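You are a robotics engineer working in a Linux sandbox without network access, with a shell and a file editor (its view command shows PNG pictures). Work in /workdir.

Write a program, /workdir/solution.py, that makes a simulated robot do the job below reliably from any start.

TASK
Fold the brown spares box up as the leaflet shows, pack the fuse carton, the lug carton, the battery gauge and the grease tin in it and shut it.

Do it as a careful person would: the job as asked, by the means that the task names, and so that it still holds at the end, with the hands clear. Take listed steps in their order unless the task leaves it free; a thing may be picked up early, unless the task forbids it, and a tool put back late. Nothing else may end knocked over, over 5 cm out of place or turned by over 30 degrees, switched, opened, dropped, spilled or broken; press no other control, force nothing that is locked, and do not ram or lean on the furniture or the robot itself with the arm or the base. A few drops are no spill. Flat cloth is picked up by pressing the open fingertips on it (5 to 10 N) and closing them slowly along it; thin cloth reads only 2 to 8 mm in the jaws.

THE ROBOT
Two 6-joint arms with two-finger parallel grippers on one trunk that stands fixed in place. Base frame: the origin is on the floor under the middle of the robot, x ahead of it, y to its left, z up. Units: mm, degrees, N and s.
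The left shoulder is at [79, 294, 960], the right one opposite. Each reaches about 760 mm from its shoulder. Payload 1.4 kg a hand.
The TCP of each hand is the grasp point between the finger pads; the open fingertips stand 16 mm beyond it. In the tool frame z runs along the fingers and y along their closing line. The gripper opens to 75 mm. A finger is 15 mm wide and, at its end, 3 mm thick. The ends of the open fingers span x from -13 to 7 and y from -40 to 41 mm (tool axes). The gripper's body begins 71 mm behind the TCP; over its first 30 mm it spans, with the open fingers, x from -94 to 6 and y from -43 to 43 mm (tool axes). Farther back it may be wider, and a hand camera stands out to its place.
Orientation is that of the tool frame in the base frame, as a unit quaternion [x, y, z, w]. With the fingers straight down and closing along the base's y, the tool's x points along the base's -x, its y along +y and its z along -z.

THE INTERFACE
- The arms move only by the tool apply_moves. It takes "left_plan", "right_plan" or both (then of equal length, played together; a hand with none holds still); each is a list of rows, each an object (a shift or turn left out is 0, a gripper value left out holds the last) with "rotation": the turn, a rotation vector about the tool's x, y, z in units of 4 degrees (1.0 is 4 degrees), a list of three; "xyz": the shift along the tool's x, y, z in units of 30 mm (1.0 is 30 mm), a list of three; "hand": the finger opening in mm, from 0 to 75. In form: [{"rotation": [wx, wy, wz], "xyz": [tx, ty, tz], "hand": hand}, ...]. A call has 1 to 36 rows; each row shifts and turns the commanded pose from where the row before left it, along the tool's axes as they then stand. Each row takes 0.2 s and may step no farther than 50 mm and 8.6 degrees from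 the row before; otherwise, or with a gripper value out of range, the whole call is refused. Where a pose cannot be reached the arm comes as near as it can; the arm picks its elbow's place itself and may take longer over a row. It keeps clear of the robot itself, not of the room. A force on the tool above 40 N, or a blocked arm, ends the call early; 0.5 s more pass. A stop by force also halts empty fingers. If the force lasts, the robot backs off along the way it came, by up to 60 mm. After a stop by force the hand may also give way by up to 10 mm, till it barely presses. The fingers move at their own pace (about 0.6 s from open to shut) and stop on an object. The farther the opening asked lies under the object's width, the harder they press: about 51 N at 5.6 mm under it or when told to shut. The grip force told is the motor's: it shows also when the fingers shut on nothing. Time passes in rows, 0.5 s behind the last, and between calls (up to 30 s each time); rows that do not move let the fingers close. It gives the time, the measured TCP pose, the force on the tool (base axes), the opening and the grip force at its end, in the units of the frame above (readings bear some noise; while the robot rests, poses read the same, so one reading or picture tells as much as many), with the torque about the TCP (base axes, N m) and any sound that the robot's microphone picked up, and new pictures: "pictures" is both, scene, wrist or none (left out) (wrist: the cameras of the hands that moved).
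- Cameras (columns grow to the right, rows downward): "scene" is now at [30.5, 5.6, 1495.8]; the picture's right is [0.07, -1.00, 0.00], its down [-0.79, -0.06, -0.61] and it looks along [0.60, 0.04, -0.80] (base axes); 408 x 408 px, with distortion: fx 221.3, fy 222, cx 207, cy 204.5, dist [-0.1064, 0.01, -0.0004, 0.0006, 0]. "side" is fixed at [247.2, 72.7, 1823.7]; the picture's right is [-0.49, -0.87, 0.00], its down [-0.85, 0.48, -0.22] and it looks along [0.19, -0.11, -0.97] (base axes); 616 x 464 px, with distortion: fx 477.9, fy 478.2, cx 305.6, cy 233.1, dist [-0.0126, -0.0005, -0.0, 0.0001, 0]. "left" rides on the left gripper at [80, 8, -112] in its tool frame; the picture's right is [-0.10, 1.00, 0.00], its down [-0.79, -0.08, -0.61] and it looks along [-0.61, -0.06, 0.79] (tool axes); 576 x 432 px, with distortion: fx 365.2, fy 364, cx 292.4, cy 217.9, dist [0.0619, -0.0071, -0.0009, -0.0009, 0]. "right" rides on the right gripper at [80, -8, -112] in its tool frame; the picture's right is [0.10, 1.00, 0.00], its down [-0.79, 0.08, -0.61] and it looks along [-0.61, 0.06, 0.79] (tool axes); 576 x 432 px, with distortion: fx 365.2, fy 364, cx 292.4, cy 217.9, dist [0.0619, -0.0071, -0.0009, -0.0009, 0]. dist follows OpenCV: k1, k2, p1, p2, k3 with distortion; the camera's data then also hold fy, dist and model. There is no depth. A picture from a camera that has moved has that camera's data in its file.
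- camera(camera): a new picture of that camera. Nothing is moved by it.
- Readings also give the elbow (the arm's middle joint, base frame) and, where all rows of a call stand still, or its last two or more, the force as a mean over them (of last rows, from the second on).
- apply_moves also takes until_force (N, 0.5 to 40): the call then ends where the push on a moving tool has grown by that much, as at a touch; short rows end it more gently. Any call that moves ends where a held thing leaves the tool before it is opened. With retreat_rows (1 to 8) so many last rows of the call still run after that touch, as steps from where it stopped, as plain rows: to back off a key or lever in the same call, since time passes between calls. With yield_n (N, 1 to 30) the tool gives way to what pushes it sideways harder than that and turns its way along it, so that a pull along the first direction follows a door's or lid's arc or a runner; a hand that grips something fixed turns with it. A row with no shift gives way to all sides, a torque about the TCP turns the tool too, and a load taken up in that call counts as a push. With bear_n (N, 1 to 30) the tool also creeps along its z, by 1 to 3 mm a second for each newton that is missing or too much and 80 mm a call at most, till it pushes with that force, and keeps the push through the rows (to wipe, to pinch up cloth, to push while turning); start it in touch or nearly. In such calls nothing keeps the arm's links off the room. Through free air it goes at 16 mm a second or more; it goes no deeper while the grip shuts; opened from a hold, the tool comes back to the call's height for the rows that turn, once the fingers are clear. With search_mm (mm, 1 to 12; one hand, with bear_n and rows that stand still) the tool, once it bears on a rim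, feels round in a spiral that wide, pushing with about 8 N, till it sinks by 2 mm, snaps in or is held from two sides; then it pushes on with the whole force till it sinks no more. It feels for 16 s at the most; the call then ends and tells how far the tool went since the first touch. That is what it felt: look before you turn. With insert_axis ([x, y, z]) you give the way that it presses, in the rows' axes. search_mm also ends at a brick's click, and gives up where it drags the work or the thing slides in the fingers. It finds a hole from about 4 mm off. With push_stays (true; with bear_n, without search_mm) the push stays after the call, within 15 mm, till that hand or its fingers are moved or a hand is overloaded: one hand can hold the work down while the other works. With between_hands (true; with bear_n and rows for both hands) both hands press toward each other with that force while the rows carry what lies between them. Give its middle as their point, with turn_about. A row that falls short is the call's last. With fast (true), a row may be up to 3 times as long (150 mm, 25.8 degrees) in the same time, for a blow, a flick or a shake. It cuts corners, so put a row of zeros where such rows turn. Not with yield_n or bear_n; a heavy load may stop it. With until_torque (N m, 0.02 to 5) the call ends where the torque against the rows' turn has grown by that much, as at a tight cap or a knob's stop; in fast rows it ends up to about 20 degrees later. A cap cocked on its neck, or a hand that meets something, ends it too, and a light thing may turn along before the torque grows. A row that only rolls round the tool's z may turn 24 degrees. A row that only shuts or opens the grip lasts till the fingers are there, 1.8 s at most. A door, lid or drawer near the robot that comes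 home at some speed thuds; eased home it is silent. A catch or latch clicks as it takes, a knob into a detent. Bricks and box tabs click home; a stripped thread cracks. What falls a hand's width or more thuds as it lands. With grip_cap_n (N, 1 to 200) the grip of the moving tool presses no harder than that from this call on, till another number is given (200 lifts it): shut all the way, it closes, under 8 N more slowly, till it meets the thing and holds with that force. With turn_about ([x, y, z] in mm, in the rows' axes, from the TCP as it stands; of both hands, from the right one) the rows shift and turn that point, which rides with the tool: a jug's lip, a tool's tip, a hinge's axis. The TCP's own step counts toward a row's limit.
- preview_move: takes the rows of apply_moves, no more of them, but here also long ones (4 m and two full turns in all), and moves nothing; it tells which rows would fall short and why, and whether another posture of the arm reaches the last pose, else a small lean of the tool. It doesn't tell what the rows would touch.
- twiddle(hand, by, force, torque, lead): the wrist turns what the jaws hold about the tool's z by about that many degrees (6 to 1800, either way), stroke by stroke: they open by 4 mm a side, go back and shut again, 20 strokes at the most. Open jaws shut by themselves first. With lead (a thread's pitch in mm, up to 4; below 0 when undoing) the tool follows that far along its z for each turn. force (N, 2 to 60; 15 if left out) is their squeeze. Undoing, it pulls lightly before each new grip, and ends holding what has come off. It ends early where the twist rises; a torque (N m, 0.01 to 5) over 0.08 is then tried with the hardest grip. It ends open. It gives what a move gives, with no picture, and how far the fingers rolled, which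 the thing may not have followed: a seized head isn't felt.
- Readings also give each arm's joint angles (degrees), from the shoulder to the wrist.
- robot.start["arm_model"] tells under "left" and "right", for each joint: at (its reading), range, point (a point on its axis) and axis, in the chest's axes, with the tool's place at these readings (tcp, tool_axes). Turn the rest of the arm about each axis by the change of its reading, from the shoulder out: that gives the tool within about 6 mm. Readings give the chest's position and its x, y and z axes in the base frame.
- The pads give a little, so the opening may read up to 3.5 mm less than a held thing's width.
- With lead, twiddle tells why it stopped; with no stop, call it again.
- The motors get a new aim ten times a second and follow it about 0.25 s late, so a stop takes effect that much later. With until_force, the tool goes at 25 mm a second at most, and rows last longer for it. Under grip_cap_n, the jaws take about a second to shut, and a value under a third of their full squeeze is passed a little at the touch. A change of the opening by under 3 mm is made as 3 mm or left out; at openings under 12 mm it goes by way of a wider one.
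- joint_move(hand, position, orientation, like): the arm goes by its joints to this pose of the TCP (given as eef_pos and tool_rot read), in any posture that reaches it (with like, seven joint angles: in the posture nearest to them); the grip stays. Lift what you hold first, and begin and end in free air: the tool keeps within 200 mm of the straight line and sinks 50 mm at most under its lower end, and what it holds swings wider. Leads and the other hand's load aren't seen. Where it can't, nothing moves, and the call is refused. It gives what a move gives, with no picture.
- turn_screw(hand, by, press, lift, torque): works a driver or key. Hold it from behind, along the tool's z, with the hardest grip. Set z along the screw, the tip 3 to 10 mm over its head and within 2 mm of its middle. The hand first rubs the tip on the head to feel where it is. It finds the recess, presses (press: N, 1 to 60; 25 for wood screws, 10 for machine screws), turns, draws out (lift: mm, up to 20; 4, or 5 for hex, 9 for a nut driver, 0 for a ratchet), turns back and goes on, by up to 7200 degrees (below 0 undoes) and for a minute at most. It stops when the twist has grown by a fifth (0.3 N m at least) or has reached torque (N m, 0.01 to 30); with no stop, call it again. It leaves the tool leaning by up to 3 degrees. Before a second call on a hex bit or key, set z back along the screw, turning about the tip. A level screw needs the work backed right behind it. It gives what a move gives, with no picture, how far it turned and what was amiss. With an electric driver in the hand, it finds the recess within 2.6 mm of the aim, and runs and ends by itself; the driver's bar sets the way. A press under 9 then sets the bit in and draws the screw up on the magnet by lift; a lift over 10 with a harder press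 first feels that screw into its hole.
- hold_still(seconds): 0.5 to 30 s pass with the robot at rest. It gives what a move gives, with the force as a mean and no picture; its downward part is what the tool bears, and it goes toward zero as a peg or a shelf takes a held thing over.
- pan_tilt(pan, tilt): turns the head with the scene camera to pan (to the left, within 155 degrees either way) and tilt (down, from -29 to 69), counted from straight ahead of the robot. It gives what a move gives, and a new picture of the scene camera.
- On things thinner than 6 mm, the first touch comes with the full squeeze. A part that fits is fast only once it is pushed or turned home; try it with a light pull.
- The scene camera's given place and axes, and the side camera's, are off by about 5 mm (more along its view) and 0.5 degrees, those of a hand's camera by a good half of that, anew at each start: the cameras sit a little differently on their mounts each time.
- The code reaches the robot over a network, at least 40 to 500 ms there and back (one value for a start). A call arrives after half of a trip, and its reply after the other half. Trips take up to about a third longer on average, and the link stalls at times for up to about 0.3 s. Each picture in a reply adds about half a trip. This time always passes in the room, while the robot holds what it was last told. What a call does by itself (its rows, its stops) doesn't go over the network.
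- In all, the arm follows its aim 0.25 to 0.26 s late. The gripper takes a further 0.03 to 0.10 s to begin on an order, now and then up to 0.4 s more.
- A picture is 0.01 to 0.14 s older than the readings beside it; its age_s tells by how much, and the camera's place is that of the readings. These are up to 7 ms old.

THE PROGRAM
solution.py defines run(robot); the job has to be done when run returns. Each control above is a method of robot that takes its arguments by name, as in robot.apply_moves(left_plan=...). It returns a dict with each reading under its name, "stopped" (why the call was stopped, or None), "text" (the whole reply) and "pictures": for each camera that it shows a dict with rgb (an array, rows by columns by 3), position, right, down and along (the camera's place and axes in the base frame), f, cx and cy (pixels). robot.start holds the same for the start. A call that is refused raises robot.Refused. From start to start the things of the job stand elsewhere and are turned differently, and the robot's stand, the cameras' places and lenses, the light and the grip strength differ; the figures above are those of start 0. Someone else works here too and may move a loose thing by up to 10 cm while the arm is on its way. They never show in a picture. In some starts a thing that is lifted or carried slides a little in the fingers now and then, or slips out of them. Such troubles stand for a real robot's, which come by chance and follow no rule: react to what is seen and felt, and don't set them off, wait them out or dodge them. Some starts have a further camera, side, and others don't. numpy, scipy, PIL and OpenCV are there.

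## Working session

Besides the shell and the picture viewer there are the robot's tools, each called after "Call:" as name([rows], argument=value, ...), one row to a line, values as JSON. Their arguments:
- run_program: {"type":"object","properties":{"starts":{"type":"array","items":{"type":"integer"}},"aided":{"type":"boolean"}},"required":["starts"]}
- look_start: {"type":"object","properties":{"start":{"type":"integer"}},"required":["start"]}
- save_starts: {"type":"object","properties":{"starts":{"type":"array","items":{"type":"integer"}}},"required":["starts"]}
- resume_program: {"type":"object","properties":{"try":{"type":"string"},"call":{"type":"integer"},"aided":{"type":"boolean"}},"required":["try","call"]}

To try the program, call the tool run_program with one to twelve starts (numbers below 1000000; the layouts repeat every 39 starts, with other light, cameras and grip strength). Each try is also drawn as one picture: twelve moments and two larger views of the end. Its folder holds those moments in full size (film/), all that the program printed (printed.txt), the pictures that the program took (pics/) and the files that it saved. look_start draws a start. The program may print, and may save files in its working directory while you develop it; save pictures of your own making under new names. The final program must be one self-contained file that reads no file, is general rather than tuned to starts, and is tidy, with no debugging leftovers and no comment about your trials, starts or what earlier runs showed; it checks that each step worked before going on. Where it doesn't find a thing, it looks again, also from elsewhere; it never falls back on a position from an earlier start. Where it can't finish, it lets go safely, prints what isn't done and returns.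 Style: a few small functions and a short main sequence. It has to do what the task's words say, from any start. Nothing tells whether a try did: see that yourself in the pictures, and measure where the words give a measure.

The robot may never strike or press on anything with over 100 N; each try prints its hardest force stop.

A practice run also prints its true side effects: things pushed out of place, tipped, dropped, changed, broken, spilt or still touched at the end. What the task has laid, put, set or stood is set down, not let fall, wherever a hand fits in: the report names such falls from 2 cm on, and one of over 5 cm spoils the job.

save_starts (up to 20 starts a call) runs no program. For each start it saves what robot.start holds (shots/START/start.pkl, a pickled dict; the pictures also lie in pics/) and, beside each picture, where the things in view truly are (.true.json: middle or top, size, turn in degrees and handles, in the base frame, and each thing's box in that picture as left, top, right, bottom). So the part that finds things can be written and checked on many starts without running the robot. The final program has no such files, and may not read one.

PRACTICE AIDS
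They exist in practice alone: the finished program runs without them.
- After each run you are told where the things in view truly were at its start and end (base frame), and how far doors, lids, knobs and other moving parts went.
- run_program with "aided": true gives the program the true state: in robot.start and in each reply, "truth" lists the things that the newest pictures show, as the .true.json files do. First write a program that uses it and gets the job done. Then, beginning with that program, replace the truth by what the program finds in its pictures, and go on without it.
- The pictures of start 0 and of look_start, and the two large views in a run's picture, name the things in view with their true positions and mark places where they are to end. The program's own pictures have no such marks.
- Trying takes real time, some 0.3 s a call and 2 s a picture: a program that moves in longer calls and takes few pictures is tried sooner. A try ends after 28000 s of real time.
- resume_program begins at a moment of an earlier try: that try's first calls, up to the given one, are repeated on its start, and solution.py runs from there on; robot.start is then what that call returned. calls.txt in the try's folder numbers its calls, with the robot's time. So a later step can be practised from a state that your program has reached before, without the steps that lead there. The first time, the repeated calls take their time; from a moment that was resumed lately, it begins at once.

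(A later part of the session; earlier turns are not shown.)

Call:
run_program(starts=[58,60,61,63,68,69,70,71,73,75,76,77], aided=true)

```text
start 58: the program ran to its end; ended at 2033 s after 835 calls; force stops 1, the hardest at 40 N; side effects: none; picture: runs/094_start58/film.png
truly, at the start (base frame, mm): brown spares box middle [443.0, 35.0, 741.0], turned -172.0 degrees; fuse carton middle [422.0, 412.0, 749.0], turned 51.0 degrees; brown spares box inside top [443.0, 33.0, 743.0], turned -172.0 degrees; lug carton middle [288.0, 296.0, 750.0], turned 79.0 degrees; battery gauge middle [297.0, -311.0, 750.0], turned -1.0 degrees; grease tin middle [452.0, -392.0, 749.0], turned 41.0 degrees; brown spares box right back ear middle [337.0, -81.0, 741.0], turned to 0.0 degrees (shut 90.0, open 0.0); brown spares box right lid wing middle [361.0, -178.0, 741.0], turned to 0.0 degrees (shut 90.0, open 0.0); brown spares box right side middle [323.0, 18.0, 741.0], turned to 0.0 degrees (shut 90.0, open 0.0); brown spares box back wall middle [457.0, -65.0, 741.0], turned to -0.0 degrees (shut 90.0, open 0.0); brown spares box lid middle [470.0, -159.0, 741.0], turned to 0.0 degrees (shut 90.0, open 0.0); brown spares box right front ear middle [309.0, 119.0, 741.0], turned to -0.0 degrees (shut 90.0, open 0.0); brown spares box lid flap middle [483.0, -250.0, 741.0], turned to 0.0 degrees (shut 90.0, open 0.0); brown spares box front wall middle [428.0, 135.0, 741.0], turned to -0.0 degrees (shut 90.0, open 0.0); brown spares box wall top middle [425.0, 162.0, 741.0], turned to -0.0 degrees (shut 90.0, open 0.0); brown spares box inner wall middle [421.0, 188.0, 741.0], turned to 0.0 degrees (shut 90.0, open 0.0)
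truly, at the end (base frame, mm): brown spares box middle [311.0, -50.0, 741.0], turned 6.0 degrees; brown spares box inside top [311.0, -48.0, 743.0], turned 6.0 degrees; brown spares box wall top middle [318.0, -123.0, 790.0], turned to 82.6 degrees (shut 90.0, open 0.0); brown spares box front wall middle [319.0, -126.0, 766.0], turned to 89.5 degrees (shut 90.0, open 0.0); brown spares box inner wall middle [318.0, -120.0, 767.0], turned to 97.8 degrees (shut 90.0, open 0.0); brown spares box lid flap middle [318.0, -115.0, 763.0], turned to 83.2 degrees (shut 90.0, open 0.0); brown spares box lid middle [310.0, -43.0, 786.0], turned to 95.0 degrees (shut 90.0, open 0.0); brown spares box left side middle [215.0, -60.0, 766.0], turned to 90.0 degrees (shut 90.0, open 0.0); brown spares box left lid wing middle [219.0, -54.0, 768.0], turned to 88.7 degrees (shut 90.0, open 0.0); brown spares box back wall middle [303.0, 27.0, 766.0], turned to 87.6 degrees (shut 90.0, open 0.0); brown spares box right side middle [407.0, -40.0, 766.0], turned to 89.7 degrees (shut 90.0, open 0.0); brown spares box right lid wing middle [401.0, -36.0, 768.0], turned to 92.1 degrees (shut 90.0, open 0.0)
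truly, parts that move: brown spares box right back ear turns from 90 (shut) to 0 (open) degrees: 0 at the start, -46.3 to 153.2 on the way, 90 at the end; brown spares box right lid wing turns from 90 (shut) to 0 (open) degrees: 0 at the start, 0 to 156.4 on the way, 92.1 at the end; brown spares box right side turns from 90 (shut) to 0 (open) degrees: 0 at the start, 0 to 151.2 on the way, 89.7 at the end; brown spares box back wall turns from 90 (shut) to 0 (open) degrees: -0 at the start, -1.7 to 90.6 on the way, 87.6 at the end; brown spares box lid turns from 90 (shut) to 0 (open) degrees: 0 at the start, -0.6 to 95 on the way, 95 at the end; brown spares box right front ear turns from 90 (shut) to 0 (open) degrees: -0 at the start, -46.3 to 153.9 on the way, 89.6 at the end; brown spares box lid flap turns from 90 (shut) to 0 (open) degrees: 0 at the start, 0 to 102.1 on the way, 83.2 at the end; brown spares box front wall turns from 90 (shut) to 0 (open) degrees: -0 at the start, -0.2 to 90.6 on the way, 89.5 at the end

start 60: the program ran to its end; ended at 2059 s after 858 calls; force stops 0; side effects: none; picture: runs/094_start60/film.png
truly, at the start (base frame, mm): brown spares box middle [438.0, 224.0, 741.0], turned 164.0 degrees; fuse carton middle [368.0, 482.0, 749.0], turned -144.0 degrees; brown spares box inside top [438.0, 222.0, 743.0], turned 164.0 degrees; lug carton middle [485.0, 449.0, 750.0], turned -74.0 degrees; battery gauge middle [356.0, -191.0, 750.0], turned 11.0 degrees; grease tin middle [273.0, -133.0, 749.0], turned 112.0 degrees; brown spares box right lid wing middle [277.0, 63.0, 741.0], turned to 0.0 degrees (shut 90.0, open 0.0); brown spares box right side middle [322.0, 257.0, 741.0], turned to 0.0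 degrees (shut 90.0, open 0.0); brown spares box right front ear middle [351.0, 356.0, 741.0], turned to -0.0 degrees (shut 90.0, open 0.0); brown spares box lid flap middle [358.0, -52.0, 741.0], turned to 0.0 degrees (shut 90.0, open 0.0); brown spares box lid middle [384.0, 35.0, 741.0], turned to 0.0 degrees (shut 90.0, open 0.0); brown spares box front wall middle [466.0, 321.0, 741.0], turned to -0.0 degrees (shut 90.0, open 0.0); brown spares box right back ear middle [295.0, 161.0, 741.0], turned to 0.0 degrees (shut 90.0, open 0.0); brown spares box wall top middle [474.0, 347.0, 741.0], turned to -0.0 degrees (shut 90.0, open 0.0); brown spares box inner wall middle [482.0, 373.0, 741.0], turned to 0.0 degrees (shut 90.0, open 0.0); brown spares box back wall middle [410.0, 127.0, 741.0], turned to -0.0 degrees (shut 90.0, open 0.0)
truly, at the end (base frame, mm): brown spares box middle [356.0, 63.0, 741.0], turned 178.0 degrees; brown spares box inside top [355.0, 61.0, 743.0], turned 178.0 degrees; brown spares box wall top middle [358.0, 136.0, 790.0], turned to 81.6 degrees (shut 90.0, open 0.0); brown spares box front wall middle [358.0, 140.0, 766.0], turned to 89.5 degrees (shut 90.0, open 0.0); brown spares box inner wall middle [358.0, 133.0, 767.0], turned to 98.5 degrees (shut 90.0, open 0.0); brown spares box right front ear middle [291.0, 139.0, 765.0], turned to 89.6 degrees (shut 90.0, open 0.0); brown spares box lid flap middle [358.0, 129.0, 763.0], turned to 83.7 degrees (shut 90.0, open 0.0); brown spares box lid middle [355.0, 56.0, 786.0], turned to 94.8 degrees (shut 90.0, open 0.0); brown spares box right side middle [259.0, 66.0, 766.0], turned to 90.6 degrees (shut 90.0, open 0.0); brown spares box right lid wing middle [264.0, 61.0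, 768.0], turned to 91.2 degrees (shut 90.0, open 0.0); brown spares box left side middle [452.0, 60.0, 766.0], turned to 89.7 degrees (shut 90.0, open 0.0); brown spares box left lid wing middle [447.0, 55.0, 768.0], turned to 90.6 degrees (shut 90.0, open 0.0)
truly, parts that move: brown spares box right lid wing turns from 90 (shut) to 0 (open) degrees: 0 at the start, 0 to 156.8 on the way, 91.2 at the end; brown spares box right side turns from 90 (shut) to 0 (open) degrees: 0 at the start, 0 to 155.7 on the way, 90.6 at the end; brown spares box right front ear turns from 90 (shut) to 0 (open) degrees: -0 at the start, -55 to 155.6 on the way, 89.6 at the end; brown spares box lid flap turns from 90 (shut) to 0 (open) degrees: 0 at the start, 0 to 104.1 on the way, 83.7 at the end; brown spares box lid turns from 90 (shut) to 0 (open) degrees: 0 at the start, -0.7 to 94.8 on the way, 94.8 at the end; brown spares box front wall turns from 90 (shut) to 0 (open) degrees: -0 at the start, -0.2 to 90.6 on the way, 89.5 at the end; brown spares box right back ear turns from 90 (shut) to 0 (open) degrees: 0 at the start, -55.4 to 154 on the way, 90 at the end; brown spares box wall top turns from 90 (shut) to 0 (open) degrees: -0 at the start, -0 to 98.1 on the way, 81.6 at the end

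start 61: the program ran to its end; ended at 2322 s after 960 calls; force stops 0; side effects: none; picture: runs/094_start61/film.png
truly, at the start (base frame, mm): brown spares box middle [494.0, 141.0, 741.0], turned -180.0 degrees; fuse carton middle [321.0, 367.0, 749.0], turned -89.0 degrees; brown spares box inside top [494.0, 140.0, 743.0], turned -180.0 degrees; lug carton middle [345.0, 619.0, 750.0], turned 70.0 degrees; battery gauge middle [325.0, -111.0, 750.0], turned 32.0 degrees; grease tin middle [508.0, -265.0, 749.0], turned 54.0 degrees; brown spares box right front ear middle [373.0, 243.0, 741.0], turned to -0.0 degrees (shut 90.0, open 0.0); brown spares box right lid wing middle [385.0, -59.0, 741.0], turned to 0.0 degrees (shut 90.0, open 0.0); brown spares box right back ear middle [374.0, 40.0, 741.0], turned to 0.0 degrees (shut 90.0, open 0.0); brown spares box right side middle [373.0, 140.0, 741.0], turned to 0.0 degrees (shut 90.0, open 0.0); brown spares box wall top middle [493.0, 269.0, 741.0], turned to -0.0 degrees (shut 90.0, open 0.0); brown spares box inner wall middle [493.0, 296.0, 741.0], turned to 0.0 degrees (shut 90.0, open 0.0); brown spares box front wall middle [493.0, 242.0, 741.0], turned to -0.0 degrees (shut 90.0, open 0.0); brown spares box lid middle [496.0, -55.0, 741.0], turned to 0.0 degrees (shut 90.0, open 0.0); brown spares box back wall middle [495.0, 41.0, 741.0], turned to -0.0 degrees (shut 90.0, open 0.0); brown spares box lid flap middle [496.0, -146.0, 741.0], turned to 0.0 degrees (shut 90.0, open 0.0)
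truly, at the end (base frame, mm): brown spares box middle [448.0, 35.0, 741.0], turned 3.0 degrees; fuse carton middle [407.0, 68.0, 752.0], turned -87.0 degrees; brown spares box inside top [448.0, 37.0, 743.0], turned 3.0 degrees; lug carton middle [486.0, 73.0, 753.0], turned -87.0 degrees; battery gauge middle [426.0, 576.0, 750.0], turned -2.0 degrees; grease tin middle [484.0, 7.0, 752.0], turned 146.0 degrees; brown spares box lid flap middle [438.0, 243.0, 899.0], turned to 42.6 degrees (shut 90.0, open 0.0); brown spares box left lid wing middle [348.0, 180.0, 840.0], turned to 87.8 degrees (shut 90.0, open 0.0); brown spares box lid middle [440.0, 196.0, 826.0], turned to 8.5 degrees (shut 90.0, open 0.0); brown spares box right lid wing middle [532.0, 189.0, 840.0], turned to 92.7 degrees (shut 90.0, open 0.0); brown spares box back wall middle [443.0, 130.0, 757.0], turned to 39.7 degrees (shut 90.0, open 0.0); brown spares box left back ear middle [375.0, 105.0, 765.0], turned to 90.0 degrees (shut 90.0, open 0.0); brown spares box right back ear middle [514.0, 112.0, 765.0], turned to 90.0 degrees (shut 90.0, open 0.0); brown spares box wall top middle [451.0, -38.0, 790.0], turned to 80.6 degrees (shut 90.0, open 0.0); brown spares box left side middle [351.0, 31.0, 766.0], turned to 90.2 degrees (shut 90.0, open 0.0); brown spares box front wall middle [451.0, -41.0, 766.0], turned to 89.5 degrees (shut 90.0, open 0.0)
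truly, parts that move: brown spares box right front ear turns from 90 (shut) to 0 (open) degrees: -0 at the start, -45 to 154.7 on the way, 89.6 at the end; brown spares box right lid wing turns from 90 (shut) to 0 (open) degrees: 0 at the start, 0 to 158.5 on the way, 92.7 at the end; brown spares box right back ear turns from 90 (shut) to 0 (open) degrees: 0 at the start, -45.3 to 154.6 on the way, 90 at the end; brown spares box right side turns from 90 (shut) to 0 (open) degrees: 0 at the start, 0 to 153.2 on the way, 90.2 at the end; brown spares box wall top turns from 90 (shut) to 0 (open) degrees: -0 at the start, -0 to 98.2 on the way, 80.6 at the end; brown spares box inner wall turns from 90 (shut) to 0 (open) degrees: 0 at the start, -0.3 to 120.7 on the way, 98.4 at the end; brown spares box front wall turns from 90 (shut) to 0 (open) degrees: -0 at the start, -0.5 to 90.6 on the way, 89.5 at the end; brown spares box lid turns from 90 (shut) to 0 (open) degrees: 0 at the start, -1.2 to 25.5 on the way, 8.5 at the end

start 63: the program ran to its end; ended at 2446 s after 934 calls; force stops 0; side effects: none; picture: runs/094_start63/film.png
truly, at the start (base frame, mm): brown spares box middle [506.0, 231.0, 741.0], turned 175.0 degrees; fuse carton middle [415.0, 484.0, 749.0], turned 38.0 degrees; brown spares box inside top [506.0, 230.0, 743.0], turned 175.0 degrees; lug carton middle [534.0, 491.0, 750.0], turned -22.0 degrees; battery gauge middle [454.0, -149.0, 750.0], turned -156.0 degrees; grease tin middle [498.0, -251.0, 749.0], turned 164.0 degrees; brown spares box right front ear middle [395.0, 343.0, 741.0], turned to -0.0 degrees (shut 90.0, open 0.0); brown spares box right side middle [386.0, 241.0, 741.0], turned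 to 0.0 degrees (shut 90.0, open 0.0); brown spares box front wall middle [514.0, 332.0, 741.0], turned to -0.0 degrees (shut 90.0, open 0.0); brown spares box wall top middle [517.0, 359.0, 741.0], turned to -0.0 degrees (shut 90.0, open 0.0); brown spares box inner wall middle [519.0, 386.0, 741.0], turned to 0.0 degrees (shut 90.0, open 0.0); brown spares box right back ear middle [378.0, 141.0, 741.0], turned to 0.0 degrees (shut 90.0, open 0.0); brown spares box back wall middle [498.0, 131.0, 741.0], turned to -0.0 degrees (shut 90.0, open 0.0); brown spares box right lid wing middle [380.0, 42.0, 741.0], turned to 0.0 degrees (shut 90.0, open 0.0); brown spares box left front ear middle [635.0, 324.0, 741.0], turned to -0.0 degrees (shut 90.0, open 0.0); brown spares box left side middle [627.0, 222.0, 741.0], turned to 0.0 degrees (shut 90.0, open 0.0)
truly, at the end (base frame, mm): brown spares box middle [416.0, 61.0, 741.0], turned 172.0 degrees; brown spares box inside top [415.0, 59.0, 743.0], turned 172.0 degrees; brown spares box wall top middle [426.0, 134.0, 790.0], turned to 79.6 degrees (shut 90.0, open 0.0); brown spares box front wall middle [426.0, 137.0, 766.0], turned to 89.6 degrees (shut 90.0, open 0.0); brown spares box inner wall middle [426.0, 130.0, 767.0], turned to 100.1 degrees (shut 90.0, open 0.0); brown spares box right side middle [320.0, 74.0, 766.0], turned to 90.4 degrees (shut 90.0, open 0.0); brown spares box right lid wing middle [325.0, 69.0, 768.0], turned to 92.5 degrees (shut 90.0, open 0.0); brown spares box lid middle [415.0, 54.0, 786.0], turned to 95.0 degrees (shut 90.0, open 0.0)
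truly, parts that move: brown spares box right front ear turns from 90 (shut) to 0 (open) degrees: -0 at the start, -56.5 to 154.6 on the way, 89.6 at the end; brown spares box right side turns from 90 (shut) to 0 (open) degrees: 0 at the start, 0 to 154.2 on the way, 90.4 at the end; brown spares box front wall turns from 90 (shut) to 0 (open) degrees: -0 at the start, -0.9 to 90.6 on the way, 89.6 at the end; brown spares box wall top turns from 90 (shut) to 0 (open) degrees: -0 at the start, -0 to 97.4 on the way, 79.6 at the end; brown spares box inner wall turns from 90 (shut) to 0 (open) degrees: 0 at the start, -1.5 to 119.8 on the way, 100.1 at the end; brown spares box right back ear turns from 90 (shut) to 0 (open) degrees: 0 at the start, -56.4 to 153.9 on the way, 90 at the end; brown spares box back wall turns from 90 (shut) to 0 (open) degrees: -0 at the start, -3.4 to 90.5 on the way, 87.5 at the end; brown spares box right lid wing turns from 90 (shut) to 0 (open) degrees: 0 at the start, 0 to 157.1 on the way, 92.5 at the end

start 68: the program ran to its end; ended at 2052 s after 819 calls; force stops 0; side effects: none; picture: runs/094_start68/film.png
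truly, at the start (base frame, mm): brown spares box middle [418.0, 68.0, 741.0], turned 165.0 degrees; fuse carton middle [353.0, 468.0, 749.0], turned 36.0 degrees; brown spares box inside top [418.0, 66.0, 743.0], turned 165.0 degrees; lug carton middle [565.0, 408.0, 750.0], turned 29.0 degrees; battery gauge middle [593.0, -176.0, 750.0], turned -140.0 degrees; grease tin middle [473.0, -332.0, 749.0], turned -37.0 degrees; brown spares box lid middle [368.0, -122.0, 741.0], turned to -0.0 degrees (shut 90.0, open 0.0); brown spares box right lid wing middle [260.0, -96.0, 741.0], turned to 0.0 degrees (shut 90.0, open 0.0); brown spares box back wall middle [392.0, -30.0, 741.0], turned to -0.0 degrees (shut 90.0, open 0.0); brown spares box right back ear middle [276.0, 2.0, 741.0], turned to 0.0 degrees (shut 90.0, open 0.0); brown spares box lid flap middle [344.0, -210.0, 741.0], turned to 0.0 degrees (shut 90.0, open 0.0); brown spares box left lid wing middle [473.0, -153.0, 741.0], turned to 0.0 degrees (shut 90.0, open 0.0); brown spares box right side middle [302.0, 99.0, 741.0], turned to 0.0 degrees (shut 90.0, open 0.0); brown spares box right front ear middle [328.0, 198.0, 741.0], turned to -0.0 degrees (shut 90.0, open 0.0); brown spares box left back ear middle [509.0, -60.0, 741.0], turned to 0.0 degrees (shut 90.0, open 0.0); brown spares box front wall middle [444.0, 165.0, 741.0], turned to -0.0 degrees (shut 90.0, open 0.0)
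truly, at the end (base frame, mm): brown spares box middle [394.0, 20.0, 741.0], turned 174.0 degrees; brown spares box inside top [394.0, 18.0, 743.0], turned 174.0 degrees; brown spares box wall top middle [402.0, 93.0, 790.0], turned to 79.4 degrees (shut 90.0, open 0.0); brown spares box right front ear middle [335.0, 100.0, 765.0], turned to 89.6 degrees (shut 90.0, open 0.0); brown spares box front wall middle [402.0, 96.0, 766.0], turned to 89.5 degrees (shut 90.0, open 0.0); brown spares box inner wall middle [401.0, 89.0, 767.0], turned to 99.7 degrees (shut 90.0, open 0.0); brown spares box lid flap middle [401.0, 85.0, 763.0], turned to 84.7 degrees (shut 90.0, open 0.0); brown spares box back wall middle [386.0, -57.0, 766.0], turned to 87.5 degrees (shut 90.0, open 0.0); brown spares box right side middle [299.0, 30.0, 766.0], turned to 90.7 degrees (shut 90.0, open 0.0)
truly, parts that move: brown spares box lid turns from 90 (shut) to 0 (open) degrees: -0 at the start, -0.5 to 95 on the way, 95 at the end; brown spares box right lid wing turns from 90 (shut) to 0 (open) degrees: 0 at the start, 0 to 156.5 on the way, 93 at the end; brown spares box back wall turns from 90 (shut) to 0 (open) degrees: -0 at the start, -1.3 to 90.5 on the way, 87.5 at the end; brown spares box right back ear turns from 90 (shut) to 0 (open) degrees: 0 at the start, -52.3 to 154.3 on the way, 90 at the end; brown spares box lid flap turns from 90 (shut) to 0 (open) degrees: 0 at the start, 0 to 115.3 on the way, 84.7 at the end; brown spares box left lid wing turns from 90 (shut) to 0 (open) degrees: 0 at the start, 0 to 158.7 on the way, 91.5 at the end; brown spares box right side turns from 90 (shut) to 0 (open) degrees: 0 at the start, -0.1 to 154.5 on the way, 90.7 at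 the end; brown spares box right front ear turns from 90 (shut) to 0 (open) degrees: -0 at the start, -51.9 to 153.5 on the way, 89.6 at the end

start 69: the program ran to its end; ended at 811 s after 337 calls; force stops 0; side effects: none; picture: runs/094_start69/film.png
truly, at the start (base frame, mm): brown spares box middle [401.0, 118.0, 741.0], turned 140.0 degrees; fuse carton middle [422.0, 456.0, 749.0], turned -131.0 degrees; brown spares box inside top [400.0, 117.0, 743.0], turned 140.0 degrees; lug carton middle [594.0, 386.0, 750.0], turned 14.0 degrees; battery gauge middle [421.0, -231.0, 750.0], turned 108.0 degrees; grease tin middle [583.0, -252.0, 749.0], turned 35.0 degrees; brown spares box lid middle [275.0, -33.0, 741.0], turned to -0.0 degrees (shut 90.0, open 0.0); brown spares box lid flap middle [217.0, -103.0, 741.0], turned to 0.0 degrees (shut 90.0, open 0.0); brown spares box left lid wing middle [358.0, -106.0, 741.0], turned to 0.0 degrees (shut 90.0, open 0.0); brown spares box back wall middle [336.0, 41.0, 741.0], turned to -0.0 degrees (shut 90.0, open 0.0); brown spares box right lid wing middle [188.0, 35.0, 741.0], turned to 0.0 degrees (shut 90.0, open 0.0); brown spares box left back ear middle [429.0, -36.0, 741.0], turned to 0.0 degrees (shut 90.0, open 0.0); brown spares box right back ear middle [244.0, 118.0, 741.0], turned to 0.0 degrees (shut 90.0, open 0.0); brown spares box right side middle [308.0, 195.0, 741.0], turned to 0.0 degrees (shut 90.0, open 0.0); brown spares box right front ear middle [374.0, 274.0, 741.0], turned to -0.0 degrees (shut 90.0, open 0.0); brown spares box front wall middle [465.0, 196.0, 741.0], turned to -0.0 degrees (shut 90.0, open 0.0)
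truly, at the end (base frame, mm): brown spares box middle [419.0, 52.0, 742.0], turned 5.0 degrees; fuse carton middle [422.0, 456.0, 749.0], turned -131.0 degrees; brown spares box inside top [419.0, 54.0, 743.0], turned 5.0 degrees; lug carton middle [594.0, 386.0, 750.0], turned 14.0 degrees; battery gauge middle [421.0, -231.0, 750.0], turned 108.0 degrees; grease tin middle [583.0, -252.0, 749.0], turned 35.0 degrees; brown spares box lid flap middle [394.0, 338.0, 742.0], turned to 0.1 degrees (shut 90.0, open 0.0); brown spares box left lid wing middle [292.0, 241.0, 742.0], turned to 0.3 degrees (shut 90.0, open 0.0); brown spares box lid middle [402.0, 248.0, 741.0], turned to -0.0 degrees (shut 90.0, open 0.0); brown spares box right lid wing middle [512.0, 260.0, 742.0], turned to 0.2 degrees (shut 90.0, open 0.0); brown spares box left back ear middle [342.0, 122.0, 766.0], turned to 84.3 degrees (shut 90.0, open 0.0); brown spares box back wall middle [410.0, 153.0, 741.0], turned to 0.0 degrees (shut 90.0, open 0.0); brown spares box right back ear middle [483.0, 133.0, 767.0], turned to 85.2 degrees (shut 90.0, open 0.0); brown spares box inner wall middle [432.0, -102.0, 742.0], turned to -0.0 degrees (shut 90.0, open 0.0); brown spares box left front ear middle [321.0, -57.0, 765.0], turned to -19.0 degrees (shut 90.0, open 0.0); brown spares box wall top middle [429.0, -76.0, 742.0], turned to 0.5 degrees (shut 90.0, open 0.0)
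truly, parts that move: brown spares box lid turns from 90 (shut) to 0 (open) degrees: -0 at the start, -0.2 to 2 on the way, -0 at the end; brown spares box lid flap turns from 90 (shut) to 0 (open) degrees: 0 at the start, 0 to 0.2 on the way, 0.1 at the end; brown spares box left lid wing turns from 90 (shut) to 0 (open) degrees: 0 at the start, 0 to 0.3 on the way, 0.3 at the end; brown spares box back wall turns from 90 (shut) to 0 (open) degrees: -0 at the start, -2.7 to 0.7 on the way, 0 at the end; brown spares box right lid wing turns from 90 (shut) to 0 (open) degrees: 0 at the start, 0 to 0.2 on the way, 0.2 at the end; brown spares box left back ear turns from 90 (shut) to 0 (open) degrees: 0 at the start, -44.6 to 147.5 on the way, 84.3 at the end; brown spares box right back ear turns from 90 (shut) to 0 (open) degrees: 0 at the start, -42.6 to 153.3 on the way, 85.2 at the end; brown spares box right side turns from 90 (shut) to 0 (open) degrees: 0 at the start, 0 to 152.4 on the way, 87.6 at the end

start 70: the program ran to its end; ended at 1793 s after 788 calls; force stops 0; side effects: none; picture: runs/094_start70/film.png
truly, at the start (base frame, mm): brown spares box middle [507.0, 116.0, 741.0], turned -176.0 degrees; fuse carton middle [374.0, 384.0, 749.0], turned -87.0 degrees; brown spares box inside top [507.0, 114.0, 743.0], turned -176.0 degrees; lug carton middle [449.0, 391.0, 750.0], turned -102.0 degrees; battery gauge middle [367.0, -271.0, 750.0], turned -100.0 degrees; grease tin middle [459.0, -280.0, 749.0], turned -168.0 degrees; brown spares box right lid wing middle [411.0, -91.0, 741.0], turned to 0.0 degrees (shut 90.0, open 0.0); brown spares box right back ear middle [394.0, 7.0, 741.0], turned to 0.0 degrees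 (shut 90.0, open 0.0); brown spares box right side middle [387.0, 107.0, 741.0], turned to 0.0 degrees (shut 90.0, open 0.0); brown spares box lid middle [521.0, -80.0, 741.0], turned to 0.0 degrees (shut 90.0, open 0.0); brown spares box back wall middle [514.0, 15.0, 741.0], turned to -0.0 degrees (shut 90.0, open 0.0); brown spares box lid flap middle [528.0, -171.0, 741.0], turned to 0.0 degrees (shut 90.0, open 0.0); brown spares box right front ear middle [379.0, 209.0, 741.0], turned to -0.0 degrees (shut 90.0, open 0.0); brown spares box left lid wing middle [631.0, -75.0, 741.0], turned to 0.0 degrees (shut 90.0, open 0.0); brown spares box left back ear middle [634.0, 25.0, 741.0], turned to 0.0 degrees (shut 90.0, open 0.0); brown spares box front wall middle [500.0, 216.0, 741.0], turned to -0.0 degrees (shut 90.0, open 0.0)
truly, at the end (base frame, mm): brown spares box middle [390.0, 49.0, 741.0], turned 176.0 degrees; brown spares box inside top [390.0, 47.0, 743.0], turned 176.0 degrees; brown spares box wall top middle [395.0, 122.0, 790.0], turned to 83.0 degrees (shut 90.0, open 0.0); brown spares box right front ear middle [328.0, 126.0, 765.0], turned to 89.6 degrees (shut 90.0, open 0.0); brown spares box front wall middle [395.0, 125.0, 766.0], turned to 89.5 degrees (shut 90.0, open 0.0); brown spares box inner wall middle [395.0, 119.0, 767.0], turned to 96.9 degrees (shut 90.0, open 0.0); brown spares box right side middle [294.0, 55.0, 766.0], turned to 90.7 degrees (shut 90.0, open 0.0); brown spares box lid middle [390.0, 42.0, 786.0], turned to 94.9 degrees (shut 90.0, open 0.0); brown spares box right lid wing middle [299.0, 50.0, 768.0], turned to 92.5 degrees (shut 90.0, open 0.0)
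truly, parts that move: brown spares box right lid wing turns from 90 (shut) to 0 (open) degrees: 0 at the start, 0 to 158.2 on the way, 92.5 at the end; brown spares box right back ear turns from 90 (shut) to 0 (open) degrees: 0 at the start, -43.1 to 154.6 on the way, 90 at the end; brown spares box right side turns from 90 (shut) to 0 (open) degrees: 0 at the start, 0 to 153 on the way, 90.7 at the end; brown spares box lid turns from 90 (shut) to 0 (open) degrees: 0 at the start, -0.6 to 94.9 on the way, 94.9 at the end; brown spares box back wall turns from 90 (shut) to 0 (open) degrees: -0 at the start, -2.1 to 90.6 on the way, 87.6 at the end; brown spares box lid flap turns from 90 (shut) to 0 (open) degrees: 0 at the start, 0 to 102.9 on the way, 83.7 at the end; brown spares box right front ear turns from 90 (shut) to 0 (open) degrees: -0 at the start, -42.7 to 154 on the way, 89.6 at the end; brown spares box left lid wing turns from 90 (shut) to 0 (open) degrees: 0 at the start, 0 to 157.4 on the way, 90.7 at the end

start 71: the program ran to its end; ended at 1918 s after 795 calls; force stops 0; side effects: none; picture: runs/094_start71/film.png
truly, at the start (base frame, mm): brown spares box middle [479.0, 92.0, 741.0], turned 154.0 degrees; fuse carton middle [569.0, 419.0, 749.0], turned -62.0 degrees; brown spares box inside top [478.0, 90.0, 743.0], turned 154.0 degrees; lug carton middle [382.0, 342.0, 750.0], turned -175.0 degrees; battery gauge middle [536.0, -354.0, 750.0], turned 115.0 degrees; grease tin middle [436.0, -304.0, 749.0], turned 116.0 degrees; brown spares box lid flap middle [352.0, -166.0, 741.0], turned to 0.0 degrees (shut 90.0, open 0.0); brown spares box right side middle [370.0, 145.0, 741.0], turned to 0.0 degrees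 (shut 90.0, open 0.0); brown spares box right lid wing middle [292.0, -39.0, 741.0], turned to 0.0 degrees (shut 90.0, open 0.0); brown spares box lid middle [392.0, -84.0, 741.0], turned to -0.0 degrees (shut 90.0, open 0.0); brown spares box right back ear middle [326.0, 55.0, 741.0], turned to 0.0 degrees (shut 90.0, open 0.0); brown spares box right front ear middle [415.0, 237.0, 741.0], turned to -0.0 degrees (shut 90.0, open 0.0); brown spares box back wall middle [434.0, 1.0, 741.0], turned to -0.0 degrees (shut 90.0, open 0.0); brown spares box left lid wing middle [490.0, -136.0, 741.0], turned to 0.0 degrees (shut 90.0, open 0.0); brown spares box front wall middle [523.0, 182.0, 741.0], turned to -0.0 degrees (shut 90.0, open 0.0); brown spares box wall top middle [535.0, 207.0, 741.0], turned to -0.0 degrees (shut 90.0, open 0.0)
truly, at the end (base frame, mm): brown spares box middle [439.0, -35.0, 741.0], turned 168.0 degrees; brown spares box inside top [438.0, -37.0, 743.0], turned 168.0 degrees; brown spares box back wall middle [422.0, -111.0, 766.0], turned to 87.6 degrees (shut 90.0, open 0.0); brown spares box right front ear middle [389.0, 51.0, 765.0], turned to 89.6 degrees (shut 90.0, open 0.0); brown spares box wall top middle [455.0, 37.0, 790.0], turned to 81.3 degrees (shut 90.0, open 0.0); brown spares box front wall middle [455.0, 40.0, 766.0], turned to 89.5 degrees (shut 90.0, open 0.0)
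truly, parts that move: brown spares box lid flap turns from 90 (shut) to 0 (open) degrees: 0 at the start, 0 to 97.5 on the way, 84.3 at the end; brown spares box right side turns from 90 (shut) to 0 (open) degrees: 0 at the start, 0 to 152.8 on the way, 90.6 at the end; brown spares box right lid wing turns from 90 (shut) to 0 (open) degrees: 0 at the start, 0 to 156.8 on the way, 90.5 at the end; brown spares box lid turns from 90 (shut) to 0 (open) degrees: -0 at the start, -0.5 to 95.1 on the way, 95.1 at the end; brown spares box right back ear turns from 90 (shut) to 0 (open) degrees: 0 at the start, -44.6 to 154.1 on the way, 90 at the end; brown spares box right front ear turns from 90 (shut) to 0 (open) degrees: -0 at the start, -44.2 to 154.6 on the way, 89.6 at the end; brown spares box back wall turns from 90 (shut) to 0 (open) degrees: -0 at the start, -1.6 to 90.5 on the way, 87.6 at the end; brown spares box left lid wing turns from 90 (shut) to 0 (open) degrees: 0 at the start, 0 to 156.4 on the way, 91.5 at the end

start 73: the program ran to its end; ended at 1786 s after 765 calls; force stops 0; side effects: none; picture: runs/094_start73/film.png
truly, at the start (base frame, mm): brown spares box middle [438.0, 29.0, 741.0], turned 176.0 degrees; fuse carton middle [313.0, 402.0, 749.0], turned -31.0 degrees; brown spares box inside top [438.0, 27.0, 743.0], turned 176.0 degrees; lug carton middle [545.0, 356.0, 750.0], turned -77.0 degrees; battery gauge middle [351.0, -420.0, 750.0], turned -124.0 degrees; grease tin middle [555.0, -393.0, 749.0], turned -16.0 degrees; brown spares box right lid wing middle [315.0, -163.0, 741.0], turned to 0.0 degrees (shut 90.0, open 0.0); brown spares box lid middle [425.0, -167.0, 741.0], turned to 0.0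 degrees (shut 90.0, open 0.0); brown spares box lid flap middle [419.0, -258.0, 741.0], turned to 0.0 degrees (shut 90.0, open 0.0); brown spares box right back ear middle [311.0, -63.0, 741.0], turned to 0.0 degrees (shut 90.0, open 0.0); brown spares box back wall middle [431.0, -72.0, 741.0], turned to -0.0 degrees (shut 90.0, open 0.0); brown spares box left lid wing middle [535.0, -177.0, 741.0], turned to 0.0 degrees (shut 90.0, open 0.0); brown spares box right side middle [318.0, 37.0, 741.0], turned to 0.0 degrees (shut 90.0, open 0.0); brown spares box left back ear middle [552.0, -79.0, 741.0], turned to 0.0 degrees (shut 90.0, open 0.0); brown spares box left side middle [558.0, 21.0, 741.0], turned to 0.0 degrees (shut 90.0, open 0.0); brown spares box right front ear middle [324.0, 139.0, 741.0], turned to -0.0 degrees (shut 90.0, open 0.0)
truly, at the end (base frame, mm): brown spares box inside top [437.0, 32.0, 743.0], turned 14.0 degrees; brown spares box back wall middle [419.0, 106.0, 766.0], turned to 87.6 degrees (shut 90.0, open 0.0); brown spares box lid middle [435.0, 37.0, 786.0], turned to 95.0 degrees (shut 90.0, open 0.0); brown spares box wall top middle [454.0, -41.0, 790.0], turned to 80.1 degrees (shut 90.0, open 0.0)
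truly, parts that move: brown spares box right lid wing turns from 90 (shut) to 0 (open) degrees: 0 at the start, 0 to 157.3 on the way, 91.8 at the end; brown spares box lid turns from 90 (shut) to 0 (open) degrees: 0 at the start, -1.1 to 95 on the way, 95 at the end; brown spares box lid flap turns from 90 (shut) to 0 (open) degrees: 0 at the start, 0 to 110.3 on the way, 84 at the end; brown spares box right back ear turns from 90 (shut) to 0 (open) degrees: 0 at the start, -40.7 to 154 on the way, 90 at the end; brown spares box back wall turns from 90 (shut) to 0 (open) degrees: -0 at the start, -2 to 90.6 on the way, 87.6 at the end; brown spares box left lid wing turns from 90 (shut) to 0 (open) degrees: 0 at the start, 0 to 156.3 on the way, 91.7 at the end; brown spares box right side turns from 90 (shut) to 0 (open) degrees: 0 at the start, 0 to 151.7 on the way, 90.1 at the end; brown spares box left back ear turns from 90 (shut) to 0 (open) degrees: 0 at the start, -54.9 to 154.5 on the way, 90.1 at the end

start 75: the program ran to its end; ended at 2116 s after 832 calls; force stops 0; side effects: none; picture: runs/094_start75/film.png
truly, at the start (base frame, mm): brown spares box middle [426.0, 44.0, 741.0], turned 141.0 degrees; fuse carton middle [361.0, 333.0, 749.0], turned 87.0 degrees; brown spares box inside top [425.0, 43.0, 743.0], turned 141.0 degrees; lug carton middle [597.0, 315.0, 750.0], turned 170.0 degrees; battery gauge middle [303.0, -345.0, 750.0], turned -104.0 degrees; grease tin middle [405.0, -280.0, 749.0], turned 167.0 degrees; brown spares box right side middle [332.0, 119.0, 741.0], turned to 0.0 degrees (shut 90.0, open 0.0); brown spares box right back ear middle [269.0, 41.0, 741.0], turned to 0.0 degrees (shut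 90.0, open 0.0); brown spares box right front ear middle [396.0, 199.0, 741.0], turned to -0.0 degrees (shut 90.0, open 0.0); brown spares box lid middle [303.0, -109.0, 741.0], turned to -0.0 degrees (shut 90.0, open 0.0); brown spares box lid flap middle [246.0, -180.0, 741.0], turned to 0.0 degrees (shut 90.0, open 0.0); brown spares box back wall middle [363.0, -35.0, 741.0], turned to -0.0 degrees (shut 90.0, open 0.0); brown spares box left lid wing middle [387.0, -181.0, 741.0], turned to 0.0 degrees (shut 90.0, open 0.0); brown spares box front wall middle [489.0, 123.0, 741.0], turned to -0.0 degrees (shut 90.0, open 0.0); brown spares box right lid wing middle [215.0, -43.0, 741.0], turned to 0.0 degrees (shut 90.0, open 0.0); brown spares box wall top middle [506.0, 144.0, 741.0], turned to -0.0 degrees (shut 90.0, open 0.0)
truly, at the end (base frame, mm): brown spares box middle [417.0, 38.0, 741.0], turned 25.0 degrees; brown spares box inside top [416.0, 39.0, 743.0], turned 25.0 degrees; brown spares box back wall middle [384.0, 108.0, 766.0], turned to 87.5 degrees (shut 90.0, open 0.0); brown spares box lid middle [414.0, 44.0, 786.0], turned to 95.0 degrees (shut 90.0, open 0.0); brown spares box right lid wing middle [497.0, 81.0, 768.0], turned to 92.5 degrees (shut 90.0, open 0.0); brown spares box wall top middle [448.0, -29.0, 790.0], turned to 80.2 degrees (shut 90.0, open 0.0); brown spares box right side middle [504.0, 79.0, 766.0], turned to 90.3 degrees (shut 90.0, open 0.0)
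truly, parts that move: brown spares box right side turns from 90 (shut) to 0 (open) degrees: 0 at the start, 0 to 152.2 on the way, 90.3 at the end; brown spares box right back ear turns from 90 (shut) to 0 (open) degrees: 0 at the start, -43.2 to 154.4 on the way, 90 at the end; brown spares box right front ear turns from 90 (shut) to 0 (open) degrees: -0 at the start, -42.7 to 154.5 on the way, 89.6 at the end; brown spares box lid turns from 90 (shut) to 0 (open) degrees: -0 at the start, -0.2 to 95 on the way, 95 at the end; brown spares box lid flap turns from 90 (shut) to 0 (open) degrees: 0 at the start, 0 to 104 on the way, 84.3 at the end; brown spares box back wall turns from 90 (shut) to 0 (open) degrees: -0 at the start, -3.1 to 90.6 on the way, 87.5 at the end; brown spares box left lid wing turns from 90 (shut) to 0 (open) degrees: 0 at the start, 0 to 156.7 on the way, 92.7 at the end; brown spares box front wall turns from 90 (shut) to 0 (open) degrees: -0 at the start, -0.3 to 90.6 on the way, 89.5 at the end

start 76: the program ran to its end; ended at 1948 s after 789 calls; force stops 0; side effects: none; picture: runs/094_start76/film.png
truly, at the start (base frame, mm): brown spares box middle [378.0, 85.0, 741.0], turned 149.0 degrees; fuse carton middle [368.0, 317.0, 749.0], turned 36.0 degrees; brown spares box inside top [377.0, 84.0, 743.0], turned 149.0 degrees; lug carton middle [392.0, 461.0, 750.0], turned -105.0 degrees; battery gauge middle [290.0, -327.0, 750.0], turned -136.0 degrees; grease tin middle [484.0, -286.0, 749.0], turned -137.0 degrees; brown spares box right front ear middle [327.0, 235.0, 741.0], turned to -0.0 degrees (shut 90.0, open 0.0); brown spares box right side middle [274.0, 147.0, 741.0], turned to 0.0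 degrees (shut 90.0, open 0.0); brown spares box front wall middle [429.0, 172.0, 741.0], turned to -0.0 degrees (shut 90.0, open 0.0); brown spares box wall top middle [443.0, 195.0, 741.0], turned to -0.0 degrees (shut 90.0, open 0.0); brown spares box inner wall middle [457.0, 218.0, 741.0], turned to -0.0 degrees (shut 90.0, open 0.0); brown spares box lid middle [277.0, -83.0, 741.0], turned to -0.0 degrees (shut 90.0, open 0.0); brown spares box back wall middle [326.0, -1.0, 741.0], turned to -0.0 degrees (shut 90.0, open 0.0); brown spares box right lid wing middle [180.0, -29.0, 741.0], turned to 0.0 degrees (shut 90.0, open 0.0); brown spares box lid flap middle [230.0, -161.0, 741.0], turned to 0.0 degrees (shut 90.0, open 0.0); brown spares box right back ear middle [223.0, 61.0, 741.0], turned to 0.0 degrees (shut 90.0, open 0.0)
truly, at the end (base frame, mm): brown spares box middle [307.0, -51.0, 741.0], turned 3.0 degrees; brown spares box inside top [307.0, -49.0, 743.0], turned 3.0 degrees; brown spares box wall top middle [311.0, -124.0, 790.0], turned to 82.4 degrees (shut 90.0, open 0.0); brown spares box front wall middle [311.0, -127.0, 766.0], turned to 89.5 degrees (shut 90.0, open 0.0); brown spares box inner wall middle [311.0, -121.0, 767.0], turned to 97.0 degrees (shut 90.0, open 0.0); brown spares box lid middle [306.0, -44.0, 786.0], turned to 95.0 degrees (shut 90.0, open 0.0); brown spares box right side middle [403.0, -46.0, 766.0], turned to 89.9 degrees (shut 90.0, open 0.0); brown spares box left side middle [211.0, -56.0, 766.0], turned to 90.6 degrees (shut 90.0, open 0.0); brown spares box left lid wing middle [215.0, -51.0, 768.0], turned to 92.1 degrees (shut 90.0, open 0.0)
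truly, parts that move: brown spares box right front ear turns from 90 (shut) to 0 (open) degrees: -0 at the start, -25.3 to 154.7 on the way, 89.8 at the end; brown spares box right side turns from 90 (shut) to 0 (open) degrees: 0 at the start, 0 to 145.3 on the way, 89.9 at the end; brown spares box front wall turns from 90 (shut) to 0 (open) degrees: -0 at the start, -0.4 to 90.6 on the way, 89.5 at the end; brown spares box wall top turns from 90 (shut) to 0 (open) degrees: -0 at the start, -0.1 to 98.3 on the way, 82.4 at the end; brown spares box inner wall turns from 90 (shut) to 0 (open) degrees: -0 at the start, -0 to 120.3 on the way, 97 at the end; brown spares box lid turns from 90 (shut) to 0 (open) degrees: -0 at the start, -1.1 to 95 on the way, 95 at the end; brown spares box back wall turns from 90 (shut) to 0 (open) degrees: -0 at the start, -1.4 to 90.5 on the way, 87.5 at the end; brown spares box right lid wing turns from 90 (shut) to 0 (open) degrees: 0 at the start, 0 to 158.4 on the way, 91.6 at the end

start 77: the program ran to its end; ended at 2002 s after 836 calls; force stops 0; side effects: none; picture: runs/094_start77/film.png
truly, at the start (base frame, mm): brown spares box middle [343.0, -5.0, 741.0], turned -168.0 degrees; fuse carton middle [302.0, 289.0, 749.0], turned 123.0 degrees; brown spares box inside top [344.0, -7.0, 743.0], turned -168.0 degrees; lug carton middle [467.0, 270.0, 750.0], turned 3.0 degrees; battery gauge middle [244.0, -471.0, 750.0], turned -125.0 degrees; grease tin middle [543.0, -339.0, 749.0], turned -88.0 degrees; brown spares box wall top middle [316.0, 120.0, 741.0], turned to -0.0 degrees (shut 90.0, open 0.0); brown spares box front wall middle [322.0, 93.0, 741.0], turned to -0.0 degrees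 (shut 90.0, open 0.0); brown spares box inner wall middle [311.0, 146.0, 741.0], turned to 0.0 degrees (shut 90.0, open 0.0); brown spares box right lid wing middle [278.0, -223.0, 741.0], turned to 0.0 degrees (shut 90.0, open 0.0); brown spares box lid middle [385.0, -197.0, 741.0], turned to 0.0 degrees (shut 90.0, open 0.0); brown spares box lid flap middle [404.0, -286.0, 741.0], turned to 0.0 degrees (shut 90.0, open 0.0); brown spares box left front ear middle [440.0, 120.0, 741.0], turned to -0.0 degrees (shut 90.0, open 0.0); brown spares box back wall middle [365.0, -104.0, 741.0], turned to -0.0 degrees (shut 90.0, open 0.0); brown spares box right front ear middle [204.0, 69.0, 741.0], turned to -0.0 degrees (shut 90.0, open 0.0); brown spares box right back ear middle [247.0, -129.0, 741.0], turned to 0.0 degrees (shut 90.0, open 0.0)
truly, at the end (base frame, mm): brown spares box middle [315.0, -63.0, 741.0], turned 9.0 degrees; brown spares box inside top [315.0, -61.0, 743.0], turned 9.0 degrees; brown spares box wall top middle [327.0, -135.0, 790.0], turned to 84.9 degrees (shut 90.0, open 0.0); brown spares box front wall middle [327.0, -138.0, 766.0], turned to 89.4 degrees (shut 90.0, open 0.0); brown spares box inner wall middle [326.0, -131.0, 767.0], turned to 94.5 degrees (shut 90.0, open 0.0); brown spares box lid flap middle [326.0, -127.0, 763.0], turned to 84.2 degrees (shut 90.0, open 0.0); brown spares box lid middle [314.0, -56.0, 786.0], turned to 95.1 degrees (shut 90.0, open 0.0); brown spares box left side middle [220.0, -78.0, 766.0], turned to 89.9 degrees (shut 90.0, open 0.0); brown spares box left lid wing middle [223.0, -73.0, 768.0], turned to 90.2 degrees (shut 90.0, open 0.0); brown spares box right side middle [410.0,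 -47.0, 766.0], turned to 89.7 degrees (shut 90.0, open 0.0); brown spares box right lid wing middle [405.0, -43.0, 768.0], turned to 90.1 degrees (shut 90.0, open 0.0)
truly, parts that move: brown spares box wall top turns from 90 (shut) to 0 (open) degrees: -0 at the start, -0 to 98.1 on the way, 84.9 at the end; brown spares box front wall turns from 90 (shut) to 0 (open) degrees: -0 at the start, -0.2 to 90.6 on the way, 89.4 at the end; brown spares box inner wall turns from 90 (shut) to 0 (open) degrees: 0 at the start, -0.6 to 116.4 on the way, 94.5 at the end; brown spares box right lid wing turns from 90 (shut) to 0 (open) degrees: 0 at the start, 0 to 156.7 on the way, 90.1 at the end; brown spares box lid turns from 90 (shut) to 0 (open) degrees: 0 at the start, -1 to 95.1 on the way, 95.1 at the end; brown spares box lid flap turns from 90 (shut) to 0 (open) degrees: 0 at the start, 0 to 102.8 on the way, 84.2 at the end; brown spares box left front ear turns from 90 (shut) to 0 (open) degrees: -0 at the start, -45.1 to 154.1 on the way, 89.6 at the end; brown spares box back wall turns from 90 (shut) to 0 (open) degrees: -0 at the start, -1.3 to 90.5 on the way, 87.5 at the end
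```

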